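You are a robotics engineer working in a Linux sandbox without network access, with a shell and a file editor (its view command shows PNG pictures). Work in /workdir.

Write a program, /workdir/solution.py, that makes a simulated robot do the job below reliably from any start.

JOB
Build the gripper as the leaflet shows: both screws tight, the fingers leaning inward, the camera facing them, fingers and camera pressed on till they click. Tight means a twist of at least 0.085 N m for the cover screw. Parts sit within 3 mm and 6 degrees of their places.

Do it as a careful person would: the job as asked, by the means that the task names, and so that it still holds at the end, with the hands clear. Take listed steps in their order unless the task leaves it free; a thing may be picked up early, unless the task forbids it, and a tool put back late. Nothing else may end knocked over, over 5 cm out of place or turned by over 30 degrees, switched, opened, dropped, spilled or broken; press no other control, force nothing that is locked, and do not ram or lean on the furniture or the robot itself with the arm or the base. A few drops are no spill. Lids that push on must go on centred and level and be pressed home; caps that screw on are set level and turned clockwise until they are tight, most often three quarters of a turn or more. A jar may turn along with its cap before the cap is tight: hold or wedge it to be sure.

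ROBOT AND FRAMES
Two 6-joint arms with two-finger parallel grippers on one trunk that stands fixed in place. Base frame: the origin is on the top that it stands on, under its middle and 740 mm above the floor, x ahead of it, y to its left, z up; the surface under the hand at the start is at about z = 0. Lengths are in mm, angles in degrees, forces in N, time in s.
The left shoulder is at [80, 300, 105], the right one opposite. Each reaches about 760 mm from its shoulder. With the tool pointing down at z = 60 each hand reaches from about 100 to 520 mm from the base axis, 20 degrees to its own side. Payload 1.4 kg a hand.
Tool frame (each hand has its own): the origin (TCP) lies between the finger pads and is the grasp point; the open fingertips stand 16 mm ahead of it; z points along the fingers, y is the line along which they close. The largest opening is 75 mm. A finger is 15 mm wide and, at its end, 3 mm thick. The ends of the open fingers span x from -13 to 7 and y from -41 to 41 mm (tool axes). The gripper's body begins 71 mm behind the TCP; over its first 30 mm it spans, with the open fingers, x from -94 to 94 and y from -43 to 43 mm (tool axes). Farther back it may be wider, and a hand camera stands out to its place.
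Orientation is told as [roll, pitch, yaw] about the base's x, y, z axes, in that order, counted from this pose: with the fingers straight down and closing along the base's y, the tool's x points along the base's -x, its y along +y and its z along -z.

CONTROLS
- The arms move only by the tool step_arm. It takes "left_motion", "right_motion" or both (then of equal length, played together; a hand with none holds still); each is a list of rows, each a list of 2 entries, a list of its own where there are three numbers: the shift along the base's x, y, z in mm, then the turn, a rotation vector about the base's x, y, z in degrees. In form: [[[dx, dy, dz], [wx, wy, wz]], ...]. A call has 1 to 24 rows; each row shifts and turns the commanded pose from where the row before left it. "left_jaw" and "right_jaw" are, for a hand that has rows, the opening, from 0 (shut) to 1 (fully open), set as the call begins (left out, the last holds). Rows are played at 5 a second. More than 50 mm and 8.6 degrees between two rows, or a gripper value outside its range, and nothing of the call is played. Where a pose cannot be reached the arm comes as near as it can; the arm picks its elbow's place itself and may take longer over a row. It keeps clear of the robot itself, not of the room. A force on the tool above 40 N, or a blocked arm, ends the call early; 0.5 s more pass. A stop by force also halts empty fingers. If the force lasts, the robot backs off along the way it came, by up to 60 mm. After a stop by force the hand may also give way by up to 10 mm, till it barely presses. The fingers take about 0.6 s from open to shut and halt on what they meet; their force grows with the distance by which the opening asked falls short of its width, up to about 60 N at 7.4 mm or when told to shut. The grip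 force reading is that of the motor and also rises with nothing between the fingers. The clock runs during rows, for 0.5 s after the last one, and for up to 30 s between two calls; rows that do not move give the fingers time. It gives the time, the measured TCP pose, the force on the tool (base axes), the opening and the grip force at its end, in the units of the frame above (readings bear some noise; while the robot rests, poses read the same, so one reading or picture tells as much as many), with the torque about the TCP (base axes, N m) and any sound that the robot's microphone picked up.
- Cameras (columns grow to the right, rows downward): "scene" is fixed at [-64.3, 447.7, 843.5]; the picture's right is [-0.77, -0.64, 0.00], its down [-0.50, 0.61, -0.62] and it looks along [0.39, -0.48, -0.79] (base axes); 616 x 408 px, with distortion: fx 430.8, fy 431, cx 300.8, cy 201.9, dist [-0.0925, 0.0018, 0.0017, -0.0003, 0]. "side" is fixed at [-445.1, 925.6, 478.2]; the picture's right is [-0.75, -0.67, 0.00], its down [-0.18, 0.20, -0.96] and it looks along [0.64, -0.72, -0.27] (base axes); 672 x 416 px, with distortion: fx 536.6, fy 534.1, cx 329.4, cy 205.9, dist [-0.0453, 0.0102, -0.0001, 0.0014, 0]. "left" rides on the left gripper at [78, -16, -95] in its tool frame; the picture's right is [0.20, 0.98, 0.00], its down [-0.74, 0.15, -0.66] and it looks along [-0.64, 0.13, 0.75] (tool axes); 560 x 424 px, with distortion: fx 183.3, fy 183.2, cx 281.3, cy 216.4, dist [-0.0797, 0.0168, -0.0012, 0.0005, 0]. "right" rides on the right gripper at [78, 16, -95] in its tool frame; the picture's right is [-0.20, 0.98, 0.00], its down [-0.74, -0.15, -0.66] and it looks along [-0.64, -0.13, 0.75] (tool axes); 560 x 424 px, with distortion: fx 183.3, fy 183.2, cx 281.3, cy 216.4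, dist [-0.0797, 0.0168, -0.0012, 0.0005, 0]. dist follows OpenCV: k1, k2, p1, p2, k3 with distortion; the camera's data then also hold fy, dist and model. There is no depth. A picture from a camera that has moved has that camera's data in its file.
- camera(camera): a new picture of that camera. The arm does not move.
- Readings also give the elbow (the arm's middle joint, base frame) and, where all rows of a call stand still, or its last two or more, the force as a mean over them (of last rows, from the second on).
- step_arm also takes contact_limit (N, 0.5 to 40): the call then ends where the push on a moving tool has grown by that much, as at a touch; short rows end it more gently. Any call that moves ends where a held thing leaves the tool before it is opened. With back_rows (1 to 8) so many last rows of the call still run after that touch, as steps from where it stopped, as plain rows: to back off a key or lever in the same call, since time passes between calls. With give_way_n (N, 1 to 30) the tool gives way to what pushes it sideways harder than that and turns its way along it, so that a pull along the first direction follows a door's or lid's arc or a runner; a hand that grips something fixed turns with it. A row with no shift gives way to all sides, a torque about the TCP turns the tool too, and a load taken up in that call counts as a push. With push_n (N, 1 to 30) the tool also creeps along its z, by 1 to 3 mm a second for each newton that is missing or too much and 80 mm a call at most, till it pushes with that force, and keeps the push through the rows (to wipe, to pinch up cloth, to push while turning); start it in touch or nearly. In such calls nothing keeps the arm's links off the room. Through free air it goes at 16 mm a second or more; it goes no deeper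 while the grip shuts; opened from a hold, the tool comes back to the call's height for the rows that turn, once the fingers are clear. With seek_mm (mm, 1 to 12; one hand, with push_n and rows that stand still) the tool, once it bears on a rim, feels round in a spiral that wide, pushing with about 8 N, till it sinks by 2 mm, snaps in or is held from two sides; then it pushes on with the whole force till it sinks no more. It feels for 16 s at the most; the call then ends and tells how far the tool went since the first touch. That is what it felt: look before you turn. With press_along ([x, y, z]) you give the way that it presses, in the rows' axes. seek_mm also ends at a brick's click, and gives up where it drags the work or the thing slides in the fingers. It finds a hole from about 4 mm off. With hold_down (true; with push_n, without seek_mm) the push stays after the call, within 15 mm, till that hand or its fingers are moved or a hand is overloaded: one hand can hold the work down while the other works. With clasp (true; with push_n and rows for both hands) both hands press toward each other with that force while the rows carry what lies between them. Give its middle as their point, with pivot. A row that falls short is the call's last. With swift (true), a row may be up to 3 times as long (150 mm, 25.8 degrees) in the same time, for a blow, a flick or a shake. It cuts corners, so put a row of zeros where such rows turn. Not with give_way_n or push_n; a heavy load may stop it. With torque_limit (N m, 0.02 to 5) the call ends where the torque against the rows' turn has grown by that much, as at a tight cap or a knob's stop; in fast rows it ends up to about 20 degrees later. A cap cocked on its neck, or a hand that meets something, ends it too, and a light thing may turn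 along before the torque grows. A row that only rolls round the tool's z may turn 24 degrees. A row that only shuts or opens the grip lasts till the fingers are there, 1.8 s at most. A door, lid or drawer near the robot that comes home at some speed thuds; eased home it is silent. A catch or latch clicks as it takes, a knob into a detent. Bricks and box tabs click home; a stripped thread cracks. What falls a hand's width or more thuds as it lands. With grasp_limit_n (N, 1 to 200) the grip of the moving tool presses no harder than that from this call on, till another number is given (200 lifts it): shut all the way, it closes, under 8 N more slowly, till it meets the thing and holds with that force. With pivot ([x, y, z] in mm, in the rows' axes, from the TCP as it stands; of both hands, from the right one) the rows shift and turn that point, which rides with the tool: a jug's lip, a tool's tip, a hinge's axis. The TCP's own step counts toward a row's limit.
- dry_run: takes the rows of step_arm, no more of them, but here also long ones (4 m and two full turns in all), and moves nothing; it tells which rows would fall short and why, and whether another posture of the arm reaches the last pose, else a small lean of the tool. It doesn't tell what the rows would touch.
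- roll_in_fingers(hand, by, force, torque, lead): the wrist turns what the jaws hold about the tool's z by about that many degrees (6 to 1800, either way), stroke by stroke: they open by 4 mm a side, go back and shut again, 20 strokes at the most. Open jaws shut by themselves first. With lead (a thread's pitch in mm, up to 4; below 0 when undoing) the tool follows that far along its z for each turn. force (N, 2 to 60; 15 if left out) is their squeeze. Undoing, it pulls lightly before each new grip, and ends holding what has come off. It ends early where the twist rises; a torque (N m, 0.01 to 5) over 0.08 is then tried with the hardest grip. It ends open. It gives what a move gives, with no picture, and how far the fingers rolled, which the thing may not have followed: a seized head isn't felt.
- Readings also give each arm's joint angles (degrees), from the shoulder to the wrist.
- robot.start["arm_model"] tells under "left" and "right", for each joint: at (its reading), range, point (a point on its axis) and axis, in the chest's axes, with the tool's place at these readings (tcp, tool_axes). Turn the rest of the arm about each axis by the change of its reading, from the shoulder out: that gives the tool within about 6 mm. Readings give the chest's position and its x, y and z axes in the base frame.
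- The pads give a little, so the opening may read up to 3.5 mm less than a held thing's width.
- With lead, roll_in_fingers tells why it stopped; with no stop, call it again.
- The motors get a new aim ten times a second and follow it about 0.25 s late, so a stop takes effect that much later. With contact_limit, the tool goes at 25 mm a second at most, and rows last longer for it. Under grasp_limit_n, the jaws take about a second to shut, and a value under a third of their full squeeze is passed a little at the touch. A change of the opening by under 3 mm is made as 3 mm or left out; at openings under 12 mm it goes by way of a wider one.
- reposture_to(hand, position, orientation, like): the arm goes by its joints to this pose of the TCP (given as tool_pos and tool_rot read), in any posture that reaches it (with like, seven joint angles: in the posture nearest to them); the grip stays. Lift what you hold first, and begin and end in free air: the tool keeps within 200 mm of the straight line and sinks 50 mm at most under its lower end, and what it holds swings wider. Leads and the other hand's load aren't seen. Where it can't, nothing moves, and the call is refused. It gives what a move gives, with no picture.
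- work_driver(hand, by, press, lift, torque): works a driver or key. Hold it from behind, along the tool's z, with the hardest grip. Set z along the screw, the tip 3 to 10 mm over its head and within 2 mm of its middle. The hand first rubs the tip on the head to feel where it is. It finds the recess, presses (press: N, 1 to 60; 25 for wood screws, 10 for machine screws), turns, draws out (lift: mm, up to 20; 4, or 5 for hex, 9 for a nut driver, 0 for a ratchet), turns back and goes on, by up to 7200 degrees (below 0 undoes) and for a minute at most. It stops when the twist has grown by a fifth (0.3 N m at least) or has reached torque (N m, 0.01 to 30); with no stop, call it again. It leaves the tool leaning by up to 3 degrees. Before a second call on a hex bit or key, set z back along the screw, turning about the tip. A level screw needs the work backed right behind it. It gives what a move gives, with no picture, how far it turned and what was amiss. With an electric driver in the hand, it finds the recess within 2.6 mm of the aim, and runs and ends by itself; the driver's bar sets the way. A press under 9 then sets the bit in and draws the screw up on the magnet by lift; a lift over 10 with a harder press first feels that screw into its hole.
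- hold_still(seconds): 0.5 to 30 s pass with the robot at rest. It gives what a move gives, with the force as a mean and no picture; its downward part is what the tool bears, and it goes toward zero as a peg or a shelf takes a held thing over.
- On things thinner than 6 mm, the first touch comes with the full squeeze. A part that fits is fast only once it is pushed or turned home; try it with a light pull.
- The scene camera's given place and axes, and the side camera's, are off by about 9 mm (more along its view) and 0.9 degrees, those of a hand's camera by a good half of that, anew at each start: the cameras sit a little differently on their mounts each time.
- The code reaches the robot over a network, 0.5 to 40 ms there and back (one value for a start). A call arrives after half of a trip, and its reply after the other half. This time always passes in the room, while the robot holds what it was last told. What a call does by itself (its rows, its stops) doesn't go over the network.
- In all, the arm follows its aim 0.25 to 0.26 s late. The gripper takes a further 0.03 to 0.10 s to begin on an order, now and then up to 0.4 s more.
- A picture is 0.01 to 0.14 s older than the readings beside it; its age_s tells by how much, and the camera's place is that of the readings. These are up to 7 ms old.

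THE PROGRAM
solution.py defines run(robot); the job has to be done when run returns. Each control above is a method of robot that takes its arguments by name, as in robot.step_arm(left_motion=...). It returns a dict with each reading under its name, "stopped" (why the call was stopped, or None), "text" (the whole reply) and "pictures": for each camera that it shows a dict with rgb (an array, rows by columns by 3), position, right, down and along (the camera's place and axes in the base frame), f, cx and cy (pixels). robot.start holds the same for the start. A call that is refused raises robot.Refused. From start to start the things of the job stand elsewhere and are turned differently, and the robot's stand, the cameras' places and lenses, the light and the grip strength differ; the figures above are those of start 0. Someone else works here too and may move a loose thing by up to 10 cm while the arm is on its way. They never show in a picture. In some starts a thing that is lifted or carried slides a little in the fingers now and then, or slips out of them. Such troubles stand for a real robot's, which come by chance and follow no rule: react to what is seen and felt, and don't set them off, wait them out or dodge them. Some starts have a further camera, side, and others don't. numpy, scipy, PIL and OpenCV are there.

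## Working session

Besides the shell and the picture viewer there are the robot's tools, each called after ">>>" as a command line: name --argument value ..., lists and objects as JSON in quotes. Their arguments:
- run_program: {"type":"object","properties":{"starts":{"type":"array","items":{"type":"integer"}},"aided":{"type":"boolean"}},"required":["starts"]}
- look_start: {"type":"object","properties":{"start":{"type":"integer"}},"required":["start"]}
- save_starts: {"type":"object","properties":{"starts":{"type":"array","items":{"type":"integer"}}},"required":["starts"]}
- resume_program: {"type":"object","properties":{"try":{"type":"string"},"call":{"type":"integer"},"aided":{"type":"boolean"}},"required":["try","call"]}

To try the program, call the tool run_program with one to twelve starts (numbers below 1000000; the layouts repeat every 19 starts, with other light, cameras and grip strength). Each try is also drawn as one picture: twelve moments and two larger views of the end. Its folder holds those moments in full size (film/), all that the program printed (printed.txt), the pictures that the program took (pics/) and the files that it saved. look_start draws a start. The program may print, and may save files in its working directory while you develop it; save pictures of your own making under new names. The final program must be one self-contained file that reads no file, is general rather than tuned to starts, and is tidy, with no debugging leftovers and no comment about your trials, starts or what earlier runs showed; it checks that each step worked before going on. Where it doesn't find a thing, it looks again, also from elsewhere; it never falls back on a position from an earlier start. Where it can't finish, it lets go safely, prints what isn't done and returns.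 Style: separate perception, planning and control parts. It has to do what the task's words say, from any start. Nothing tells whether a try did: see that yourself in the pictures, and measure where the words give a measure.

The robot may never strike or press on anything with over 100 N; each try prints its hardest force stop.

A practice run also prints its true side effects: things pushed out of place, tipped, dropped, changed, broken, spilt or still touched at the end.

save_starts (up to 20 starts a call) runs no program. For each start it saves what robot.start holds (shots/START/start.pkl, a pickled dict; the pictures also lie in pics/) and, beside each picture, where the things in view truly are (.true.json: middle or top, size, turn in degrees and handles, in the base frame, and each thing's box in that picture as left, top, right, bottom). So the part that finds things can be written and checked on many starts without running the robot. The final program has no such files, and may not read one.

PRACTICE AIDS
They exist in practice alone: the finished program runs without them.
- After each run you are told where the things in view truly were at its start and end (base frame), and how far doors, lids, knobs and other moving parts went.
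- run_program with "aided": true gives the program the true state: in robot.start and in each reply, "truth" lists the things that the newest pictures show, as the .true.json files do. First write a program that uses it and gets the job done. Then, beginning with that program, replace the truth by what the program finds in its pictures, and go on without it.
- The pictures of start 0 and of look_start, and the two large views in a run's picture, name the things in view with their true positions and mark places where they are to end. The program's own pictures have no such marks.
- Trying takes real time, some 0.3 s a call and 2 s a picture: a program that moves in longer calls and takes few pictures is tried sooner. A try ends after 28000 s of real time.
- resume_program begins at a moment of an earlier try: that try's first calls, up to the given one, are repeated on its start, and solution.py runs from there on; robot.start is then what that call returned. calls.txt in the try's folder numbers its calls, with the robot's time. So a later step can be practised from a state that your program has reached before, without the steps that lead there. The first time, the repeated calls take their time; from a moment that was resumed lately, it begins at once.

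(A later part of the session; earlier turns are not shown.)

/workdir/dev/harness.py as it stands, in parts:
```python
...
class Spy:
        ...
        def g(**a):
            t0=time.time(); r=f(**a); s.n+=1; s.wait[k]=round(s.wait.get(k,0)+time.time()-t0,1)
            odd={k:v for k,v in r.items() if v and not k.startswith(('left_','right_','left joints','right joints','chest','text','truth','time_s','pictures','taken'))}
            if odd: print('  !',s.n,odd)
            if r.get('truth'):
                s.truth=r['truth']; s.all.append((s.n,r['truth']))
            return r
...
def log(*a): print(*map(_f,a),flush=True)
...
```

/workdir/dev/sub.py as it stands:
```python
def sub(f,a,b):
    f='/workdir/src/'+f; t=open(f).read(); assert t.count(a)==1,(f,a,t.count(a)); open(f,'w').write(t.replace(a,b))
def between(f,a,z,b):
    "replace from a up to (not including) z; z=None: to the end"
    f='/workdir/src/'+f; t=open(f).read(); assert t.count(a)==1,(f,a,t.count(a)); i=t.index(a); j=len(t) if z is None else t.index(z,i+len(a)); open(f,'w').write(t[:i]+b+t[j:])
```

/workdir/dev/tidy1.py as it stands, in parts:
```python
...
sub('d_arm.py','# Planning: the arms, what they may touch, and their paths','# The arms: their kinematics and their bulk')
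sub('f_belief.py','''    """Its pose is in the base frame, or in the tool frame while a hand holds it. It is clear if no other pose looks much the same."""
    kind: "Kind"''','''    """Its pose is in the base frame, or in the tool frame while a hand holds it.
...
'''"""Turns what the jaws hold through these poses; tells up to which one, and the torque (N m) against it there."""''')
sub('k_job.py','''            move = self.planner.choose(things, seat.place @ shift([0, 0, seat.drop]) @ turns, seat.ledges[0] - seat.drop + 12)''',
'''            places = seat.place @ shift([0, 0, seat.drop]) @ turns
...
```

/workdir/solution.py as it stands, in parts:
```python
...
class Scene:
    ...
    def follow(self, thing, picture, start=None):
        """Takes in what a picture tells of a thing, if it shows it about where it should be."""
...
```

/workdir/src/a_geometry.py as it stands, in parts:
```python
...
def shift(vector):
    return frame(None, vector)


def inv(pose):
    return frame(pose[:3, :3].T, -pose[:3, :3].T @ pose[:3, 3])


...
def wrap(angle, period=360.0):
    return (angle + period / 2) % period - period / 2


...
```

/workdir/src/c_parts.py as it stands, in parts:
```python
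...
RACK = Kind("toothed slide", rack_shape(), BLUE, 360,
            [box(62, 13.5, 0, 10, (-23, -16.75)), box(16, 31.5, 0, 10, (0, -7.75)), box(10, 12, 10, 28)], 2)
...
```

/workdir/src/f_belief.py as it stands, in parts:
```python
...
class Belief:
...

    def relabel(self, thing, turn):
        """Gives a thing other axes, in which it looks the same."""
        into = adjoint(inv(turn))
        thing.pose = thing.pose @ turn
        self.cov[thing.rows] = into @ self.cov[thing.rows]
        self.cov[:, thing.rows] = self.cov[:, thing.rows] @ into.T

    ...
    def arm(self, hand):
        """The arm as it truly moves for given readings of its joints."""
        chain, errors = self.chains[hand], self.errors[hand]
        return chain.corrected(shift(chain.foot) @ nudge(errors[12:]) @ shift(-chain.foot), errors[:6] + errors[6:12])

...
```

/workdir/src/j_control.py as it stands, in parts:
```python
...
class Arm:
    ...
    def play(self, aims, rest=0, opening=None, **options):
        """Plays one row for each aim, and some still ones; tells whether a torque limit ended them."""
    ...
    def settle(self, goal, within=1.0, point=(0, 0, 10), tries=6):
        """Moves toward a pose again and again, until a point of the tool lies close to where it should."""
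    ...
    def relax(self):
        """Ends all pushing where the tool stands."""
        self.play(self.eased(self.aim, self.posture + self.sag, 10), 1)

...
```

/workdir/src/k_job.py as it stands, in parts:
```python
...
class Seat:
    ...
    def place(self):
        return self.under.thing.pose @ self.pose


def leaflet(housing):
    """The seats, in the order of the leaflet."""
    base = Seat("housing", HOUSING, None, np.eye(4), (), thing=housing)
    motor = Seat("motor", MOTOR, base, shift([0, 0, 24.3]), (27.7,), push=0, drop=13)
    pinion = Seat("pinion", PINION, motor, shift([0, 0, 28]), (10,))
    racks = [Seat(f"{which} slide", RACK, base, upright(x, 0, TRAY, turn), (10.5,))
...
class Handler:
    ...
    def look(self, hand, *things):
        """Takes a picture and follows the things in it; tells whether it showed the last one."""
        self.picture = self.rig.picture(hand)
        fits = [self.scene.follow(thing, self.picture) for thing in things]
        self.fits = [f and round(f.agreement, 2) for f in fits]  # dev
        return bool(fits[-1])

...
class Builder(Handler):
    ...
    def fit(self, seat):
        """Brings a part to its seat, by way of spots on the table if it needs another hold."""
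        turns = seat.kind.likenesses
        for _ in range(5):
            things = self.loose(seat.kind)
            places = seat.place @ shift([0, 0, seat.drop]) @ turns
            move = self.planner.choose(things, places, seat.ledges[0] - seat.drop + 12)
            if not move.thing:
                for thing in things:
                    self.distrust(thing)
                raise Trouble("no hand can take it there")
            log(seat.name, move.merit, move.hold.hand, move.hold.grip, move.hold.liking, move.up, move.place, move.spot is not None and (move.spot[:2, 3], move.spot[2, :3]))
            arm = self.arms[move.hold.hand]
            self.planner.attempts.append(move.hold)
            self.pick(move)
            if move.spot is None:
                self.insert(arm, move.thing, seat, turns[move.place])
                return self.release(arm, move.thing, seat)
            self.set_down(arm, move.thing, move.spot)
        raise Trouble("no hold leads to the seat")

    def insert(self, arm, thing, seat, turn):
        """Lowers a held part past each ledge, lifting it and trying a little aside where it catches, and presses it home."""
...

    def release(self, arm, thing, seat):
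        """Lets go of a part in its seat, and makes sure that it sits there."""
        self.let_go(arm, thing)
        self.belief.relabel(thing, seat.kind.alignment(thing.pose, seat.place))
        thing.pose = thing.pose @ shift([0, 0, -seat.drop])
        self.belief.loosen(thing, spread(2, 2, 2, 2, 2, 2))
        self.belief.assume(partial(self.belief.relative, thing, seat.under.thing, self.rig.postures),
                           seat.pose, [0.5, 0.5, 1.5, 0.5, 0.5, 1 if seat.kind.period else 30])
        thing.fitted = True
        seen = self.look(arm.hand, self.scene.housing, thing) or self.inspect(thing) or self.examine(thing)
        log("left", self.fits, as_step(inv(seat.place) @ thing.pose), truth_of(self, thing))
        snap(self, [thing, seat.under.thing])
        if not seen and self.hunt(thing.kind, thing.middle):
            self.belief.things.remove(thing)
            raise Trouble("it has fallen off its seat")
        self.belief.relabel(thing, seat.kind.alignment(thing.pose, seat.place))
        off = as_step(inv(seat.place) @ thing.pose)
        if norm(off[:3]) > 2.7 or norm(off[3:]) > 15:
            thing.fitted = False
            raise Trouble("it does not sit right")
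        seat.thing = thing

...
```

```bash
cd /workdir/dev; cat > ed2.py <<'E'
from sub import *
sub('f_belief.py','''    def relabel(self''','''    def loosen_jointly(self, things, sigma):
        """Allows for one and the same shift of all the things, each along its own x."""
        rows = [thing.rows.start for thing in things]
        self.cov[np.ix_(rows, rows)] += sigma ** 2

    def relabel(self''')
sub('k_job.py','''        return self.under.thing.pose @ self.pose

''','''        return self.under.thing.pose @ self.pose

    @property
    def slide(self):
        """The seat of the slide with which it runs, if there is one."""
        return self if self.kind is RACK else self.under and self.under.slide

''')
sub('k_job.py','''                self.insert(arm, move.thing, seat, turns[move.place])
''','''                self.insert(arm, move.thing, seat, turns[move.place])
                if seat.under.slide:
                    self.centre(arm, seat)
''')
sub('k_job.py','''    def release(self, arm''','''    def slides_drift(self, hand):
        """Looks how far the slides have run outward from their places; the pinion couples them, with some play."""
        slides = [seat for seat in self.seats if seat.kind is RACK]
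        riders = [[seat.thing for seat in self.seats if seat.thing and seat.slide is slide] for slide in slides]
        for things, sigma in (riders[0] + riders[1], 1.5), (riders[0], 0.4), (riders[1], 0.4):
            self.belief.loosen_jointly(things, sigma)
        self.look(hand, self.scene.housing, *(thing for things in riders for thing in things[-2:]))
        log("drift", self.fits, [(inv(slide.place) @ slide.thing.pose)[0, 3] for slide in slides], slides_truth(self))
        return np.mean([(inv(slide.place) @ slide.thing.pose)[0, 3] for slide in slides])

    def centre(self, arm, seat):
        """Pressing a part on shifts the slides: leads them back by that part."""
        for _ in range(5):
            drift = self.slides_drift(arm.hand)
            if abs(drift) < 0.4:
                break
            arm.settle(shift(-drift * seat.place[:3, 0]) @ arm.pose, 0.3, tries=2)
        arm.relax()

    def release(self, arm''')
E
python ed2.py; cat >> harness.py <<'E'
def slides_truth(b):
    T=b.rig.robot.truth or []; g=lambda n:[t for t in T if t['name']==n]; out=[]
    for n,d in (('toothed slide',26),('gripper finger',58),('fingertip',34)):
        if len(g(n))==2: out.append((abs(g(n)[0]['centre'][1]-g(n)[1]['centre'][1])-d)/2)
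    return out,[wrap(t['yaw'],30) for t in g('drive pinion')]
E
grep -n "def toward" -A8 ../src/j_control.py; cat wrapper_solution.py
```

```text
147:    def toward(self, goal):
148-        """One move toward a pose in free air."""
149-        before = self.posture
150-        aims = self.eased(self.aim, self.aim_for(self.solve(goal), before), 12)
151-        self.play(aims, int(not aims))
152-        self.learn_sag(before)
153-
154-    def miss(self, goal, point):
155-        """By how much a point of the tool, and the tool's axes, fall short of a goal."""
import sys; sys.path.insert(0,'/workdir/dev')
from env import *
def run(robot):
    drive(robot,Builder.build)
```

```bash
cd /workdir/dev; cat > ed3.py <<'E'
from sub import *
between('k_job.py','''        self.look(hand, self.scene.housing, *(thing for things''','''    def centre(''','''        self.look(hand, self.scene.housing)
        fits = [self.scene.follow(thing, self.picture) for things in riders for thing in things[-2:]]
        drifts = [(inv(slide.place) @ slide.thing.pose)[0, 3] for slide in slides]
        log("drift", self.fits, [f and f.agreement for f in fits], drifts, slides_truth(self))
        return np.mean(drifts) if any(fits) else 0.0

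''')
E
python ed3.py; cp wrapper_solution.py ../solution.py; python -c "from env import *"
```

```text
(no output)
```

>>> run_program --starts '[4,6,8,7]' --aided true

```text
start 4: the program ran to its end; ended at 1488 s after 894 calls; force stops 0; side effects: none; picture: runs/042_start4/film.png
truly, at the start (base frame, mm): gripper motor middle [497.0, -56.0, 19.0], turned 82.0 degrees; drive pinion middle [265.0, 85.0, 5.0], turned 139.0 degrees; toothed slide middle [426.0, 137.0, 14.0], turned -96.0 degrees; toothed slide middle [147.0, 226.0, 14.0], turned -68.0 degrees; slotted cover middle [405.0, 260.0, 8.0], turned -21.0 degrees; fingertip middle [240.0, 218.0, 12.0], turned -121.0 degrees; fingertip middle [243.0, -221.0, 12.0], turned 67.0 degrees; camera post middle [398.0, -206.0, 47.0], turned -101.0 degrees; cover screw middle [292.0, -38.0, 9.0], turned 134.0 degrees; cover screw middle [375.0, -74.0, 9.0], turned 177.0 degrees; gripper finger middle [298.0, 155.0, 30.0], turned 72.0 degrees; gripper finger middle [505.0, -119.0, 30.0], turned 49.0 degrees; wrist camera middle [187.0, -264.0, 17.0], turned 33.0 degrees; t-handle hex key middle [388.0, -251.0, 57.0], turned -101.0 degrees; tool holder middle [400.0, -191.0, 13.0], turned -101.0 degrees; parts bin middle [655.0, 370.0, 63.0], turned -90.0 degrees
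truly, at the end (base frame, mm): gripper motor middle [380.0, 20.0, 43.0], turned -90.0 degrees; drive pinion middle [380.0, 19.0, 57.0], turned 89.0 degrees; toothed slide middle [372.0, 6.0, 66.0], turned -90.0 degrees; toothed slide middle [388.0, 32.0, 66.0], turned 91.0 degrees; slotted cover middle [380.0, 20.0, 71.0], turned -90.0 degrees; fingertip middle [380.0, 35.0, 125.0], turned 90.0 degrees; fingertip middle [380.0, 2.0, 125.0], turned 90.0 degrees; camera post middle [433.0, 20.0, 75.0], turned -90.0 degrees; cover screw middle [412.0, 20.0, 64.0], turned -8.0 degrees; cover screw middle [348.0, 20.0, 64.0], turned -178.0 degrees; gripper finger middle [380.0, -10.0, 98.0], turned -90.0 degrees; gripper finger middle [380.0, 48.0, 98.0], turned 90.0 degrees; wrist camera middle [429.0, 20.0, 124.0], turned -91.0 degrees; t-handle hex key middle [388.0, -251.0, 57.0], turned -101.0 degrees; tool holder middle [400.0, -191.0, 13.0], turned -101.0 degrees; parts bin middle [655.0, 370.0, 63.0], turned -90.0 degrees
motor: the right arm fell short: stopped in row 8 (right hand): the held thing left the tool; the commanded pose is now the measured one
* FINISHED
["== camera: call 893, t=1483.3 real 2262 cpu 99 wait {'step_arm': 1945.9, 'camera': 195.9}"]

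start 6: the program ran to its end; ended at 1133 s after 646 calls; force stops 0; side effects: none; picture: runs/042_start6/film.png
truly, at the start (base frame, mm): gripper motor middle [322.0, 78.0, 19.0], turned -133.0 degrees; drive pinion middle [323.0, 359.0, 5.0], turned 151.0 degrees; toothed slide middle [189.0, 211.0, 14.0], turned 141.0 degrees; toothed slide middle [274.0, 431.0, 14.0], turned -11.0 degrees; slotted cover middle [351.0, 216.0, 8.0], turned 76.0 degrees; fingertip middle [179.0, -257.0, 12.0], turned -5.0 degrees; fingertip middle [233.0, -141.0, 12.0], turned 83.0 degrees; camera post middle [359.0, -148.0, 47.0], turned -99.0 degrees; cover screw middle [156.0, 43.0, 9.0], turned 152.0 degrees; gripper finger middle [106.0, -79.0, 30.0], turned 27.0 degrees; gripper finger middle [-42.0, -155.0, 30.0], turned -156.0 degrees; wrist camera middle [191.0, -78.0, 17.0], turned -101.0 degrees; t-handle hex key middle [352.0, -195.0, 57.0], turned -99.0 degrees; filament spool middle [515.0, -400.0, 31.0], turned -71.0 degrees; parts bin middle [505.0, 420.0, 63.0], turned -90.0 degrees; tool holder middle [362.0, -133.0, 13.0], turned -99.0 degrees
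truly, at the end (base frame, mm): drive pinion middle [230.0, 69.0, 57.0], turned 87.0 degrees; toothed slide middle [238.0, 82.0, 66.0], turned 90.0 degrees; toothed slide middle [223.0, 57.0, 66.0], turned -91.0 degrees; slotted cover middle [230.0, 70.0, 71.0], turned -90.0 degrees; fingertip middle [230.0, 86.0, 125.0], turned 90.0 degrees; fingertip middle [231.0, 52.0, 125.0], turned 89.0 degrees; camera post middle [283.0, 70.0, 75.0], turned -89.0 degrees; cover screw middle [198.0, 70.0, 64.0], turned -54.0 degrees; cover screw middle [262.0, 70.0, 64.0], turned 8.0 degrees; gripper finger middle [230.0, 98.0, 98.0], turned 90.0 degrees; gripper finger middle [230.0, 41.0, 98.0], turned -91.0 degrees; wrist camera middle [279.0, 70.0, 124.0], turned -90.0 degrees; t-handle hex key middle [352.0, -195.0, 57.0], turned -99.0 degrees; filament spool middle [515.0, -400.0, 31.0], turned -71.0 degrees; parts bin middle [505.0, 420.0, 63.0], turned -90.0 degrees; tool holder middle [362.0, -133.0, 13.0], turned -99.0 degrees
* FINISHED
["== camera: call 645, t=1129.1 real 1623 cpu 64 wait {'step_arm': 1406.7, 'camera': 137.2}"]

start 8: the program ran to its end; ended at 2782 s after 987 calls; force stops 9, the hardest at 44 N; side effects: grip cover is still touched; picture: runs/042_start8/film.png
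truly, at the start (base frame, mm): gripper motor middle [288.0, -33.0, 19.0], turned -169.0 degrees; drive pinion middle [433.0, 457.0, 5.0], turned -150.0 degrees; toothed slide middle [215.0, 313.0, 14.0], turned 117.0 degrees; toothed slide middle [322.0, 326.0, 14.0], turned -57.0 degrees; slotted cover middle [483.0, 301.0, 8.0], turned -46.0 degrees; fingertip middle [457.0, 158.0, 12.0], turned 180.0 degrees; fingertip middle [524.0, 160.0, 12.0], turned 143.0 degrees; camera post middle [484.0, -90.0, 47.0], turned -76.0 degrees; cover screw middle [465.0, 126.0, 9.0], turned 98.0 degrees; cover screw middle [428.0, -15.0, 9.0], turned 124.0 degrees; gripper finger middle [358.0, -6.0, 30.0], turned 135.0 degrees; gripper finger middle [491.0, 89.0, 30.0], turned 171.0 degrees; wrist camera middle [169.0, -240.0, 17.0], turned -51.0 degrees; t-handle hex key middle [496.0, -136.0, 57.0], turned -76.0 degrees; tool holder middle [481.0, -75.0, 13.0], turned -76.0 degrees; filament spool middle [665.0, -350.0, 31.0], turned -71.0 degrees
truly, at the end (base frame, mm): drive pinion middle [380.0, 121.0, 57.0], turned 90.0 degrees; toothed slide middle [388.0, 134.0, 66.0], turned 90.0 degrees; toothed slide middle [372.0, 108.0, 66.0], turned -90.0 degrees; slotted cover middle [380.0, 120.0, 71.0], turned 90.0 degrees; fingertip middle [457.0, 158.0, 12.0], turned 180.0 degrees; fingertip middle [524.0, 160.0, 12.0], turned 143.0 degrees; camera post middle [484.0, -90.0, 47.0], turned -76.0 degrees; cover screw middle [412.0, 120.0, 64.0], turned -43.0 degrees; cover screw middle [428.0, -15.0, 9.0], turned 124.0 degrees; gripper finger middle [358.0, -6.0, 30.0], turned 135.0 degrees; gripper finger middle [491.0, 89.0, 30.0], turned 171.0 degrees; wrist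 camera middle [169.0, -240.0, 17.0], turned -51.0 degrees; tool holder middle [481.0, -75.0, 13.0], turned -76.0 degrees; t-handle hex key middle [496.0, -136.0, 57.0], turned -76.0 degrees; leaflet middle [673.0, 104.0, 133.0], turned -90.0 degrees; filament spool middle [665.0, -350.0, 31.0], turned -71.0 degrees
first slide: it is not where it was
first screw: it is not where it was
second screw: no hand can take it there
second screw: no hand can take it there
second screw: the left arm fell short: stopped in row 8 (left hand): the force on the tool passed its limit at 43 N (the readings are from after the s
second screw: no clear way for the left arm
second screw: the left arm fell short: stopped in row 8 (left hand): the force on the tool passed its limit at 44 N (the readings are from after the s
second screw: the left arm fell short: stopped in row 8 (left hand): the force on the tool passed its limit at 42 N (the readings are from after the s
second screw: the left arm fell short: stopped in row 8 (left hand): the force on the tool passed its limit at 42 N (the readings are from after the s
second screw: the left arm fell short: stopped in row 8 (left hand): the force on the tool passed its limit at 41 N (the readings are from after the s
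second screw: the left arm fell short: stopped in row 8 (left hand): the force on the tool passed its limit at 41 N (the readings are from after the s
second screw: no clear way for the left arm
second screw: the left arm fell short: stopped in row 8 (left hand): the force on the tool passed its limit at 41 N (the readings are from after the s
second screw: no clear way for the left arm
* Hopeless('the second screw could not be fitted')
["== end: call 983, t=2775.7 real 3505 cpu 721 wait {'step_arm': 2427.6, 'camera': 337.8}"]

start 7: the program ran to its end; ended at 1645 s after 937 calls; force stops 0; side effects: none; picture: runs/042_start7/film.png
truly, at the start (base frame, mm): gripper motor middle [303.0, -83.0, 19.0], turned -129.0 degrees; drive pinion middle [452.0, 331.0, 5.0], turned -118.0 degrees; toothed slide middle [180.0, 22.0, 14.0], turned -115.0 degrees; toothed slide middle [239.0, 220.0, 14.0], turned 11.0 degrees; slotted cover middle [442.0, 221.0, 8.0], turned -76.0 degrees; fingertip middle [375.0, -161.0, 12.0], turned 94.0 degrees; fingertip middle [374.0, -199.0, 12.0], turned -107.0 degrees; camera post middle [506.0, -164.0, 47.0], turned -72.0 degrees; cover screw middle [444.0, -74.0, 9.0], turned -38.0 degrees; cover screw middle [472.0, -18.0, 9.0], turned -109.0 degrees; gripper finger middle [239.0, -143.0, 30.0], turned 82.0 degrees; gripper finger middle [486.0, 92.0, 30.0], turned 120.0 degrees; wrist camera middle [501.0, -286.0, 17.0], turned 93.0 degrees; t-handle hex key middle [521.0, -209.0, 57.0], turned -72.0 degrees; tool holder middle [502.0, -150.0, 13.0], turned -72.0 degrees; parts bin middle [655.0, 370.0, 63.0], turned -90.0 degrees
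truly, at the end (base frame, mm): gripper motor middle [380.0, 20.0, 43.0], turned 90.0 degrees; drive pinion middle [380.0, 19.0, 57.0], turned -180.0 degrees; toothed slide middle [372.0, 6.0, 66.0], turned -90.0 degrees; toothed slide middle [388.0, 32.0, 66.0], turned 91.0 degrees; slotted cover middle [380.0, 20.0, 71.0], turned -90.0 degrees; fingertip middle [380.0, 36.0, 125.0], turned 91.0 degrees; fingertip middle [380.0, 2.0, 125.0], turned -91.0 degrees; camera post middle [433.0, 20.0, 75.0], turned 90.0 degrees; cover screw middle [348.0, 20.0, 64.0], turned 171.0 degrees; cover screw middle [412.0, 20.0, 64.0], turned 108.0 degrees; gripper finger middle [380.0, 48.0, 98.0], turned 91.0 degrees; gripper finger middle [380.0, -10.0, 98.0], turned -90.0 degrees; wrist camera middle [429.0, 20.0, 124.0], turned -89.0 degrees; t-handle hex key middle [547.0, -203.0, 57.0], turned -36.0 degrees; tool holder middle [500.0, -164.0, 13.0], turned -39.0 degrees; parts bin middle [655.0, 370.0, 63.0], turned -90.0 degrees
cover: the left arm fell short: stopped in row 8 (left hand): the held thing left the tool; the commanded pose is now the measured one
second screw: it was not between the fingers
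camera post: the left arm cannot reach that far
* FINISHED
["== camera: call 936, t=1641.2 real 2319 cpu 121 wait {'step_arm': 1965.0, 'camera': 211.6}"]
```

```bash
cd /workdir; cut -c1-260 runs/042_start8/log.txt | grep -v '^$' | sed -n '1,400p' | awk '/== cover/{f=1} f' | head -150
```

```text
== cover: call 385, t=955.2 real 1172 cpu 221 wait {'step_arm': 780.2, 'camera': 155.1}
first screw 0.97 left G(15,w9.9,lip0) 0.97 [-0.00 0.00 1.00] 0 False
inspect screw left 0
inspect screw left 0
inspect screw right 0
first screw: it is not where it was
hunt screw [464.42 127.83 10.00] 4 ((0.38,(428.00,-13.00,1.00)),(0.27,(351.00,201.00,8.00)),(0.26,(347.00,52.00,8.00)),(0.23,(385.00,170.00,66.00)))
recognised screw 0.26 True [0.00 -0.01 1.00] [428.35 -13.61 9.20]
examined False T[0.2 -2.0 -0.8 y0 t0/1]
hunt screw [586.72 127.83 10.00] 6 ((0.27,(346.00,54.00,8.00)),(0.27,(351.00,201.00,8.00)),(0.22,(450.00,6.00,3.00)),(0.21,(385.00,170.00,65.00)))
recognised screw 0.16 True [0.29 0.92 0.24] [340.95 53.57 12.98]
examined False T[80.9 -68.0 -8.0 y0 t0/7]
hunt screw [502.22 244.14 10.00] 8 ((0.23,(450.00,6.00,3.00)),(0.23,(332.00,180.00,9.00)),(0.20,(391.00,72.00,85.00)),(0.20,(426.00,55.00,13.00)))
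hunt screw [365.48 199.71 10.00] 10 ((0.26,(337.00,193.00,16.00)),(0.25,(450.00,6.00,3.00)),(0.25,(346.00,47.00,11.00)),(0.22,(106.00,309.00,8.00)))
hunt screw [365.48 55.95 10.00] 12 ((0.22,(106.00,309.00,8.00)),(0.21,(488.00,19.00,5.00)),(0.18,(467.00,-142.00,3.00)),(0.17,(442.00,-46.00,3.00)))
hunt screw [502.22 11.52 10.00] 14 ((0.25,(472.00,13.00,4.00)),(0.22,(106.00,309.00,8.00)),(0.15,(610.00,-253.00,7.00)),(0.14,(92.00,206.00,7.00)))
hunt screw [379.48 121.66 72.60] 16 ((0.22,(106.00,309.00,8.00)),(0.20,(453.00,190.00,8.00)),(0.19,(473.00,11.00,2.00)),(0.14,(425.00,-2.00,6.00)))
hunt screw [434.49 121.80 15.06] 18 ((0.27,(440.00,53.00,22.00)),(0.19,(472.00,12.00,3.00)),(0.18,(336.00,188.00,24.00)),(0.17,(448.00,179.00,7.00)))
recognised screw 0.28 True [0.51 0.49 0.71] [439.55 47.18 5.95]
examined False T[-11.5 -66.9 -3.9 y0 t0/176]
hunt screw [329.49 121.51 15.04] 20 ((0.35,(439.00,191.00,20.00)),(0.16,(472.00,11.00,3.00)),(0.16,(337.00,190.00,23.00)),(0.15,(444.00,-45.00,3.00)))
recognised screw 0.31 False [0.49 0.48 0.73] [441.53 187.97 6.00]
examined True T[23.4 -62.7 3.6 y0 t0/43]
first screw 0.88 left G(-30,w9.9,lip0) 0.88 [0.08 -0.01 1.00] 0 False
over (None,0.84) False T[0.3 -1.9 -0.5 y0 t0/4]
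lifted [0.57 -0.34 -0.30 -0.08 -0.13 -0.28] (0.70) 8.60 T[-0.1 -2.9 -0.0 y0 t0/5]
arrived (0.92,0.85) [0.23 -0.81 18.96] 8.60 T[0.3 -1.4 -0.5 y0 t4/0]
SLID 1.03 1.21 [-1.63 -0.08 -2.68 1.01 15.58 0.25]
tried (0.91,0.74) [0.00 0.00] [-0.58 0.42 5.52] [1.21 -0.58 5.08]
SLID 0.93 1.20 [2.09 -0.07 -0.11 0.15 -8.32 -0.26]
tried (0.86,0.79) [-0.00 0.00] [0.63 0.27 0.02] [1.43 -1.38 2.44]
pushed 4.00 [0.60 -0.05 -0.53] [0.75 -0.61 4.20] ()
relaxed [0.16 0.07 -0.22] [0.00 0.00 0.60]
left (0.91,0.86) [0.00 -0.05 0.09 0.01 -0.00 -0.46] T[0.6 -1.7 0.4 y0 t0/0]
  ! 603 {'stopped': 'stopped in row 12 (left hand): the torque grew by the amount asked; the commanded pose is now the measured one', 'stopped in row 12 (left hand)': 'the torque grew by the amount asked; the commanded pose is now the measured one'}
twists 15 (0.28,0.31,0.42,0.46)
  ! 614 {'stopped': 'stopped in row 2 (left hand): the torque grew by the amount asked; the commanded pose is now the measured one', 'stopped in row 2 (left hand)': 'the torque grew by the amount asked; the commanded pose is now the measured one'}
twists 4 (0.29,0.29,0.16,0.15)
turned left 24 2212.50 (0.40,0.20) ()
tight (0.88,0.84) 0.00 T[0.5 -1.6 0.4 y0 t0/0]
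The first screw is in place.
== firstscrew: call 622, t=1577.8 real 1977 cpu 336 wait {'step_arm': 1421.4, 'camera': 203.7}
second screw: no hand can take it there
hunt screw [444.65 183.32 10.00] 4 ((0.25,(339.00,194.00,19.00)),(0.20,(398.00,126.00,67.00)),(0.19,(441.00,56.00,27.00)),(0.19,(336.00,69.00,6.00)))
hunt screw [566.95 183.32 10.00] 6 ((0.37,(427.00,-17.00,-0.00)),(0.29,(411.00,108.00,67.00)),(0.26,(338.00,194.00,19.00)),(0.20,(385.00,154.00,69.00)))
recognised screw 0.28 True [-0.01 0.01 1.00] [428.17 -13.48 9.30]
examined False T[0.6 1.8 0.5 y0 t0/0]
recognised screw 0.18 False [0.69 -0.69 -0.21] [412.02 126.19 72.34]
examined False T[0.5 3.3 -4.4 y0 t0/79]
hunt screw [482.45 299.63 10.00] 8 ((0.30,(339.00,194.00,18.00)),(0.19,(336.00,69.00,6.00)),(0.16,(446.00,68.00,12.00)),(0.15,(387.00,151.00,74.00)))
recognised screw 0.34 True [0.37 0.51 0.78] [336.40 195.01 6.18]
examined True T[75.3 -75.3 58.1 y0 t0/39]
second screw: no hand can take it there
hunt screw [335.94 200.86 10.00] 4 ((0.22,(447.00,185.00,11.00)),(0.21,(344.00,42.00,8.00)),(0.19,(442.00,44.00,10.00)),(0.18,(481.00,-78.00,41.00)))
hunt screw [458.24 200.86 10.00] 6 ((0.25,(486.00,-93.00,28.00)),(0.21,(336.00,39.00,7.00)),(0.18,(430.00,-14.00,-0.00)),(0.17,(448.00,6.00,3.00)))
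hunt screw [373.73 317.17 10.00] 8 ((0.25,(486.00,-93.00,29.00)),(0.18,(429.00,-13.00,0.00)),(0.16,(341.00,41.00,10.00)),(0.14,(472.00,15.00,3.00)))
hunt screw [237.00 272.74 10.00] 10 ((0.24,(346.00,46.00,10.00)),(0.23,(429.00,-16.00,-1.00)),(0.18,(366.00,66.00,74.00)),(0.16,(473.00,11.00,2.00)))
hunt screw [237.00 128.97 10.00] 12 ((0.23,(446.00,-64.00,4.00)),(0.20,(370.00,56.00,71.00)),(0.17,(52.00,11.00,6.00)),(0.15,(430.00,-14.00,-0.00)))
hunt screw [373.73 84.55 10.00] 14 ((0.22,(468.00,-143.00,3.00)),(0.18,(449.00,4.00,2.00)),(0.17,(52.00,11.00,6.00)),(0.17,(429.00,203.00,11.00)))
hunt screw [379.47 121.56 72.60] 16 ((0.20,(468.00,-143.00,3.00)),(0.19,(444.00,188.00,11.00)),(0.18,(436.00,66.00,12.00)),(0.15,(463.00,-127.00,3.00)))
hunt screw [434.48 121.71 15.06] 18 ((0.20,(468.00,-143.00,3.00)),(0.16,(343.00,203.00,11.00)),(0.15,(446.00,7.00,3.00)),(0.15,(457.00,-105.00,4.00)))
hunt screw [329.48 121.41 15.05] 20 ((0.21,(38.00,28.00,3.00)),(0.16,(468.00,-143.00,2.00)),(0.15,(426.00,47.00,9.00)),(0.15,(465.00,-135.00,3.00)))
hunt screw [379.70 43.55 15.07] 22 ((0.24,(428.00,-13.00,-0.00)),(0.21,(38.00,28.00,3.00)),(0.16,(43.00,17.00,3.00)),(0.16,(481.00,-96.00,29.00)))
hunt screw [379.25 199.55 15.04] 24 ((0.32,(428.00,-13.00,0.00)),(0.17,(467.00,-143.00,4.00)),(0.16,(462.00,-121.00,15.00)),(0.16,(481.00,-95.00,29.00)))
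recognised screw 0.26 True [-0.01 0.00 1.00] [428.19 -13.66 9.42]
examined False T[0.1 -2.0 -0.4 y0 t0/1]
hunt screw [444.14 -82.77 14.94] 26 ((0.27,(469.00,-144.00,3.00)),(0.20,(450.00,183.00,8.00)),(0.19,(435.00,51.00,23.00)),(0.19,(462.00,-118.00,3.00)))
hunt screw [517.90 -64.44 15.00] 28 ((0.17,(435.00,177.00,8.00)),(0.17,(449.00,63.00,9.00)),(0.13,(541.00,527.00,3.00)),(0.13,(655.00,-258.00,3.00)))
hunt screw [458.59 16.64 15.05] 30 ((0.38,(337.00,191.00,-5.00)),(0.22,(337.00,56.00,24.00)),(0.16,(451.00,199.00,8.00)),(0.14,(490.00,15.00,3.00)))
recognised screw 0.20 False [0.57 -0.25 -0.78] [334.41 189.72 14.28]
examined False T[75.0 -71.3 59.6 y0 t0/0]
hunt screw [503.46 -163.88 14.88] 32 ((0.17,(469.00,-147.00,2.00)),(0.15,(472.00,-158.00,3.00)),(0.15,(447.00,62.00,8.00)),(0.13,(465.00,-137.00,4.00)))
hunt screw [470.00 -400.00 10.00] 34 ((0.17,(526.00,-488.00,3.00)),(0.13,(375.00,78.00,81.00)),(0.12,(479.00,-86.00,30.00)),(0.12,(504.00,-156.00,2.00)))
hunt screw [470.00 -240.00 10.00] 36 ((0.20,(440.00,54.00,19.00)),(0.18,(484.00,-97.00,42.00)),(0.15,(471.00,11.00,3.00)),(0.14,(526.00,-488.00,2.00)))
hunt screw [470.00 -80.00 10.00] 38 ((0.17,(468.00,-140.00,3.00)),(0.15,(484.00,-97.00,42.00)),(0.14,(526.00,-488.00,2.00)),(0.13,(437.00,63.00,10.00)))
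hunt screw [470.00 80.00 10.00] 40 ((0.24,(439.00,50.00,17.00)),(0.20,(444.00,-47.00,2.00)),(0.19,(464.00,-122.00,2.00)),(0.19,(460.00,-108.00,3.00)))
hunt screw [470.00 240.00 10.00] 42 ((0.20,(444.00,-47.00,2.00)),(0.19,(464.00,-122.00,2.00)),(0.19,(460.00,-108.00,3.00)),(0.18,(469.00,-144.00,4.00)))
hunt screw [470.00 400.00 10.00] 44 ((0.23,(447.00,42.00,9.00)),(0.19,(473.00,11.00,2.00)),(0.15,(469.00,12.00,3.00)),(0.15,(443.00,6.00,2.00)))
hunt screw [310.00 -400.00 10.00] 46 ((0.25,(454.00,9.00,4.00)),(0.20,(245.00,-491.00,3.00)),(0.19,(473.00,11.00,2.00)),(0.17,(464.00,-131.00,3.00)))
hunt screw [310.00 -240.00 10.00] 48 ((0.19,(472.00,11.00,2.00)),(0.19,(457.00,9.00,3.00)),(0.16,(452.00,186.00,8.00)),(0.15,(180.00,-482.00,5.00)))
hunt screw [310.00 -80.00 10.00] 50 ((0.26,(581.00,183.00,2.00)),(0.18,(437.00,207.00,3.00)),(0.17,(579.00,226.00,3.00)),(0.15,(580.00,253.00,3.00)))
hunt screw [310.00 80.00 10.00] 52 ((0.16,(468.00,-143.00,3.00)),(0.15,(532.00,-483.00,5.00)),(0.15,(180.00,-482.00,5.00)),(0.14,(447.00,-62.00,2.00)))
hunt screw [310.00 240.00 10.00] 54 ((0.19,(468.00,-145.00,3.00)),(0.16,(537.00,416.00,1.00)),(0.16,(424.00,201.00,8.00)),(0.14,(476.00,-85.00,26.00)))
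hunt screw [310.00 400.00 10.00] 56 ((0.24,(443.00,183.00,12.00)),(0.17,(91.00,297.00,17.00)),(0.15,(464.00,-140.00,5.00)),(0.14,(444.00,-1.00,3.00)))
hunt screw [150.00 -400.00 10.00] 58 ((0.24,(443.00,183.00,12.00)),(0.17,(91.00,297.00,17.00)),(0.14,(444.00,-49.00,3.00)),(0.14,(466.00,-139.00,4.00)))
hunt screw [150.00 -240.00 10.00] 60 ((0.24,(443.00,183.00,12.00)),(0.18,(353.00,93.00,12.00)),(0.17,(91.00,297.00,17.00)),(0.14,(543.00,558.00,1.00)))
hunt screw [150.00 -80.00 10.00] 62 ((0.21,(442.00,180.00,13.00)),(0.17,(91.00,297.00,17.00)),(0.16,(350.00,99.00,13.00)),(0.14,(538.00,408.00,3.00)))
hunt screw [150.00 80.00 10.00] 64 ((0.15,(419.00,52.00,14.00)),(0.13,(462.00,-123.00,2.00)),(0.13,(228.00,-489.00,1.00)),(0.12,(195.00,-492.00,1.00)))
hunt screw [150.00 240.00 10.00] 66 ((0.17,(422.00,188.00,12.00)),(0.16,(466.00,8.00,2.00)),(0.15,(419.00,52.00,14.00)),(0.14,(317.00,-486.00,4.00)))
hunt screw [150.00 400.00 10.00] 68 ((0.18,(424.00,198.00,10.00)),(0.17,(428.00,3.00,5.00)),(0.16,(374.00,128.00,70.00)),(0.16,(466.00,8.00,2.00)))
hunt screw [379.42 121.55 72.61] 2 ((0.27,(351.00,47.00,11.00)),(0.25,(428.00,-14.00,-0.00)),(0.24,(427.00,-11.00,2.00)),(0.17,(479.00,-77.00,43.00)))
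hunt screw [434.43 121.70 15.06] 4 ((0.32,(440.00,52.00,22.00)),(0.30,(351.00,47.00,11.00)),(0.25,(428.00,-14.00,-0.00)),(0.19,(473.00,11.00,2.00)))
recognised screw 0.26 False [0.23 0.14 -0.96] [438.82 50.16 6.23]
examined False T[-11.8 -66.3 -3.7 y0 t0/179]
recognised screw 0.23 False [-0.71 -0.05 0.70] [336.42 53.65 7.67]
examined False T[84.9 -66.4 -3.6 y0 t0/79]
hunt screw [329.43 121.39 15.05] 6 ((0.19,(428.00,-14.00,0.00)),(0.18,(479.00,-78.00,43.00)),(0.17,(473.00,10.00,1.00)),(0.15,(351.00,191.00,12.00)))
hunt screw [379.66 43.54 15.08] 8 ((0.28,(428.00,-13.00,0.00)),(0.23,(469.00,-143.00,3.00)),(0.16,(336.00,188.00,24.00)),(0.15,(43.00,18.00,2.00)))
recognised screw 0.23 True [0.05 -0.04 1.00] [428.10 -13.66 9.48]
examined False T[0.2 -1.7 -0.4 y0 t0/1]
hunt screw [379.19 199.54 15.04] 10 ((0.19,(458.00,-98.00,1.00)),(0.18,(446.00,-60.00,3.00)),(0.18,(469.00,-143.00,3.00)),(0.17,(444.00,-49.00,4.00)))
hunt screw [444.19 -82.88 14.93] 12 ((0.16,(464.00,-129.00,2.00)),(0.15,(461.00,-122.00,4.00)),(0.15,(466.00,-141.00,4.00)),(0.14,(444.00,-50.00,4.00)))
hunt screw [517.95 -64.55 15.00] 14 ((0.18,(645.00,-250.00,7.00)),(0.14,(541.00,512.00,4.00)),(0.13,(579.00,-105.00,3.00)),(0.13,(400.00,62.00,76.00)))
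hunt screw [458.66 16.54 15.05] 16 ((0.45,(337.00,191.00,-4.00)),(0.19,(456.00,8.00,3.00)),(0.14,(541.00,512.00,4.00)),(0.13,(406.00,80.00,79.00)))
recognised screw 0.37 True [-0.04 0.10 0.99] [337.05 190.97 4.51]
examined True T[75.0 -70.9 59.6 y0 t0/6]
second screw 0.27 left G(-60,w9.9,lip-3) 0.47 [-0.04 0.10 0.99] 2 False
inspect screw left 1
inspect screw right 1
inspect screw left 2
over (0.78,None) True T[75.0 -71.5 60.2 y0 t0/6]
  ! 965 {'stopped': 'stopped in row 8 (left hand): the force on the tool passed its limit at 43 N (the readings are from after the stop); the commanded pose is now the measured one', 'stops so far': '1, the hardest at 43 N', 'stopped in row 8 (left hand)': 'th
second screw: the left arm fell short: stopped in row 8 (left hand): the force on the tool passed its limit at 43 N (the readings are from after the stop); the commanded pose is now the measured one
  ! 966 {'stops so far': '1, the hardest at 43 N'}
  ! 967 {'stops so far': '1, the hardest at 43 N'}
second screw: no clear way for the left arm
  ! 968 {'stops so far': '1, the hardest at 43 N'}
  ! 969 {'stopped': 'stopped in row 8 (left hand): the force on the tool passed its limit at 44 N (the readings are from after the stop); the commanded pose is now the measured one', 'stops so far': '2, the hardest at 44 N', 'stopped in row 8 (left hand)': 'th
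second screw: the left arm fell short: stopped in row 8 (left hand): the force on the tool passed its limit at 44 N (the readings are from after the stop); the commanded pose is now the measured one
  ! 970 {'stops so far': '2, the hardest at 44 N'}
  ! 971 {'stopped': 'stopped in row 8 (left hand): the force on the tool passed its limit at 42 N (the readings are from after the stop); the commanded pose is now the measured one', 'stops so far': '3, the hardest at 44 N', 'stopped in row 8 (left hand)': 'th
second screw: the left arm fell short: stopped in row 8 (left hand): the force on the tool passed its limit at 42 N (the readings are from after the stop); the commanded pose is now the measured one
  ! 972 {'stops so far': '3, the hardest at 44 N'}
  ! 973 {'stopped': 'stopped in row 8 (left hand): the force on the tool passed its limit at 42 N (the readings are from after the stop); the commanded pose is now the measured one', 'stops so far': '4, the hardest at 44 N', 'stopped in row 8 (left hand)': 'th
second screw: the left arm fell short: stopped in row 8 (left hand): the force on the tool passed its limit at 42 N (the readings are from after the stop); the commanded pose is now the measured one
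  ! 974 {'stops so far': '4, the hardest at 44 N'}
  ! 975 {'stopped': 'stopped in row 8 (left hand): the force on the tool passed its limit at 41 N (the readings are from after the stop); the commanded pose is now the measured one', 'stops so far': '5, the hardest at 44 N', 'stopped in row 8 (left hand)': 'th
second screw: the left arm fell short: stopped in row 8 (left hand): the force on the tool passed its limit at 41 N (the readings are from after the stop); the commanded pose is now the measured one
  ! 976 {'stops so far': '5, the hardest at 44 N'}
  ! 977 {'stopped': 'stopped in row 8 (left hand): the force on the tool passed its limit at 41 N (the readings are from after the stop); the commanded pose is now the measured one', 'stops so far': '6, the hardest at 44 N', 'stopped in row 8 (left hand)': 'th
second screw: the left arm fell short: stopped in row 8 (left hand): the force on the tool passed its limit at 41 N (the readings are from after the stop); the commanded pose is now the measured one
  ! 978 {'stops so far': '6, the hardest at 44 N'}
  ! 979 {'stops so far': '6, the hardest at 44 N'}
second screw: no clear way for the left arm
  ! 980 {'stops so far': '6, the hardest at 44 N'}
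  ! 981 {'stopped': 'stopped in row 8 (left hand): the force on the tool passed its limit at 41 N (the readings are from after the stop); the commanded pose is now the measured one', 'stops so far': '7, the hardest at 44 N', 'stopped in row 8 (left hand)': 'th
second screw: the left arm fell short: stopped in row 8 (left hand): the force on the tool passed its limit at 41 N (the readings are from after the stop); the commanded pose is now the measured one
  ! 982 {'stops so far': '7, the hardest at 44 N'}
  ! 983 {'stops so far': '7, the hardest at 44 N'}
second screw: no clear way for the left arm
* Hopeless('the second screw could not be fitted')
Traceback (most recent call last):
  File "/workdir/dev/harness.py", line 95, in drive
    try: job(b); print('* FINISHED')
         ~~~^^^
  File "/workdir/src/k_job.py", line 291, in build
    self.go_on()  # dev
    ~~~~~~~~~~^^
  File "/workdir/src/k_job.py", line 297, in go_on
    self.persist(self.fit, seat)
```

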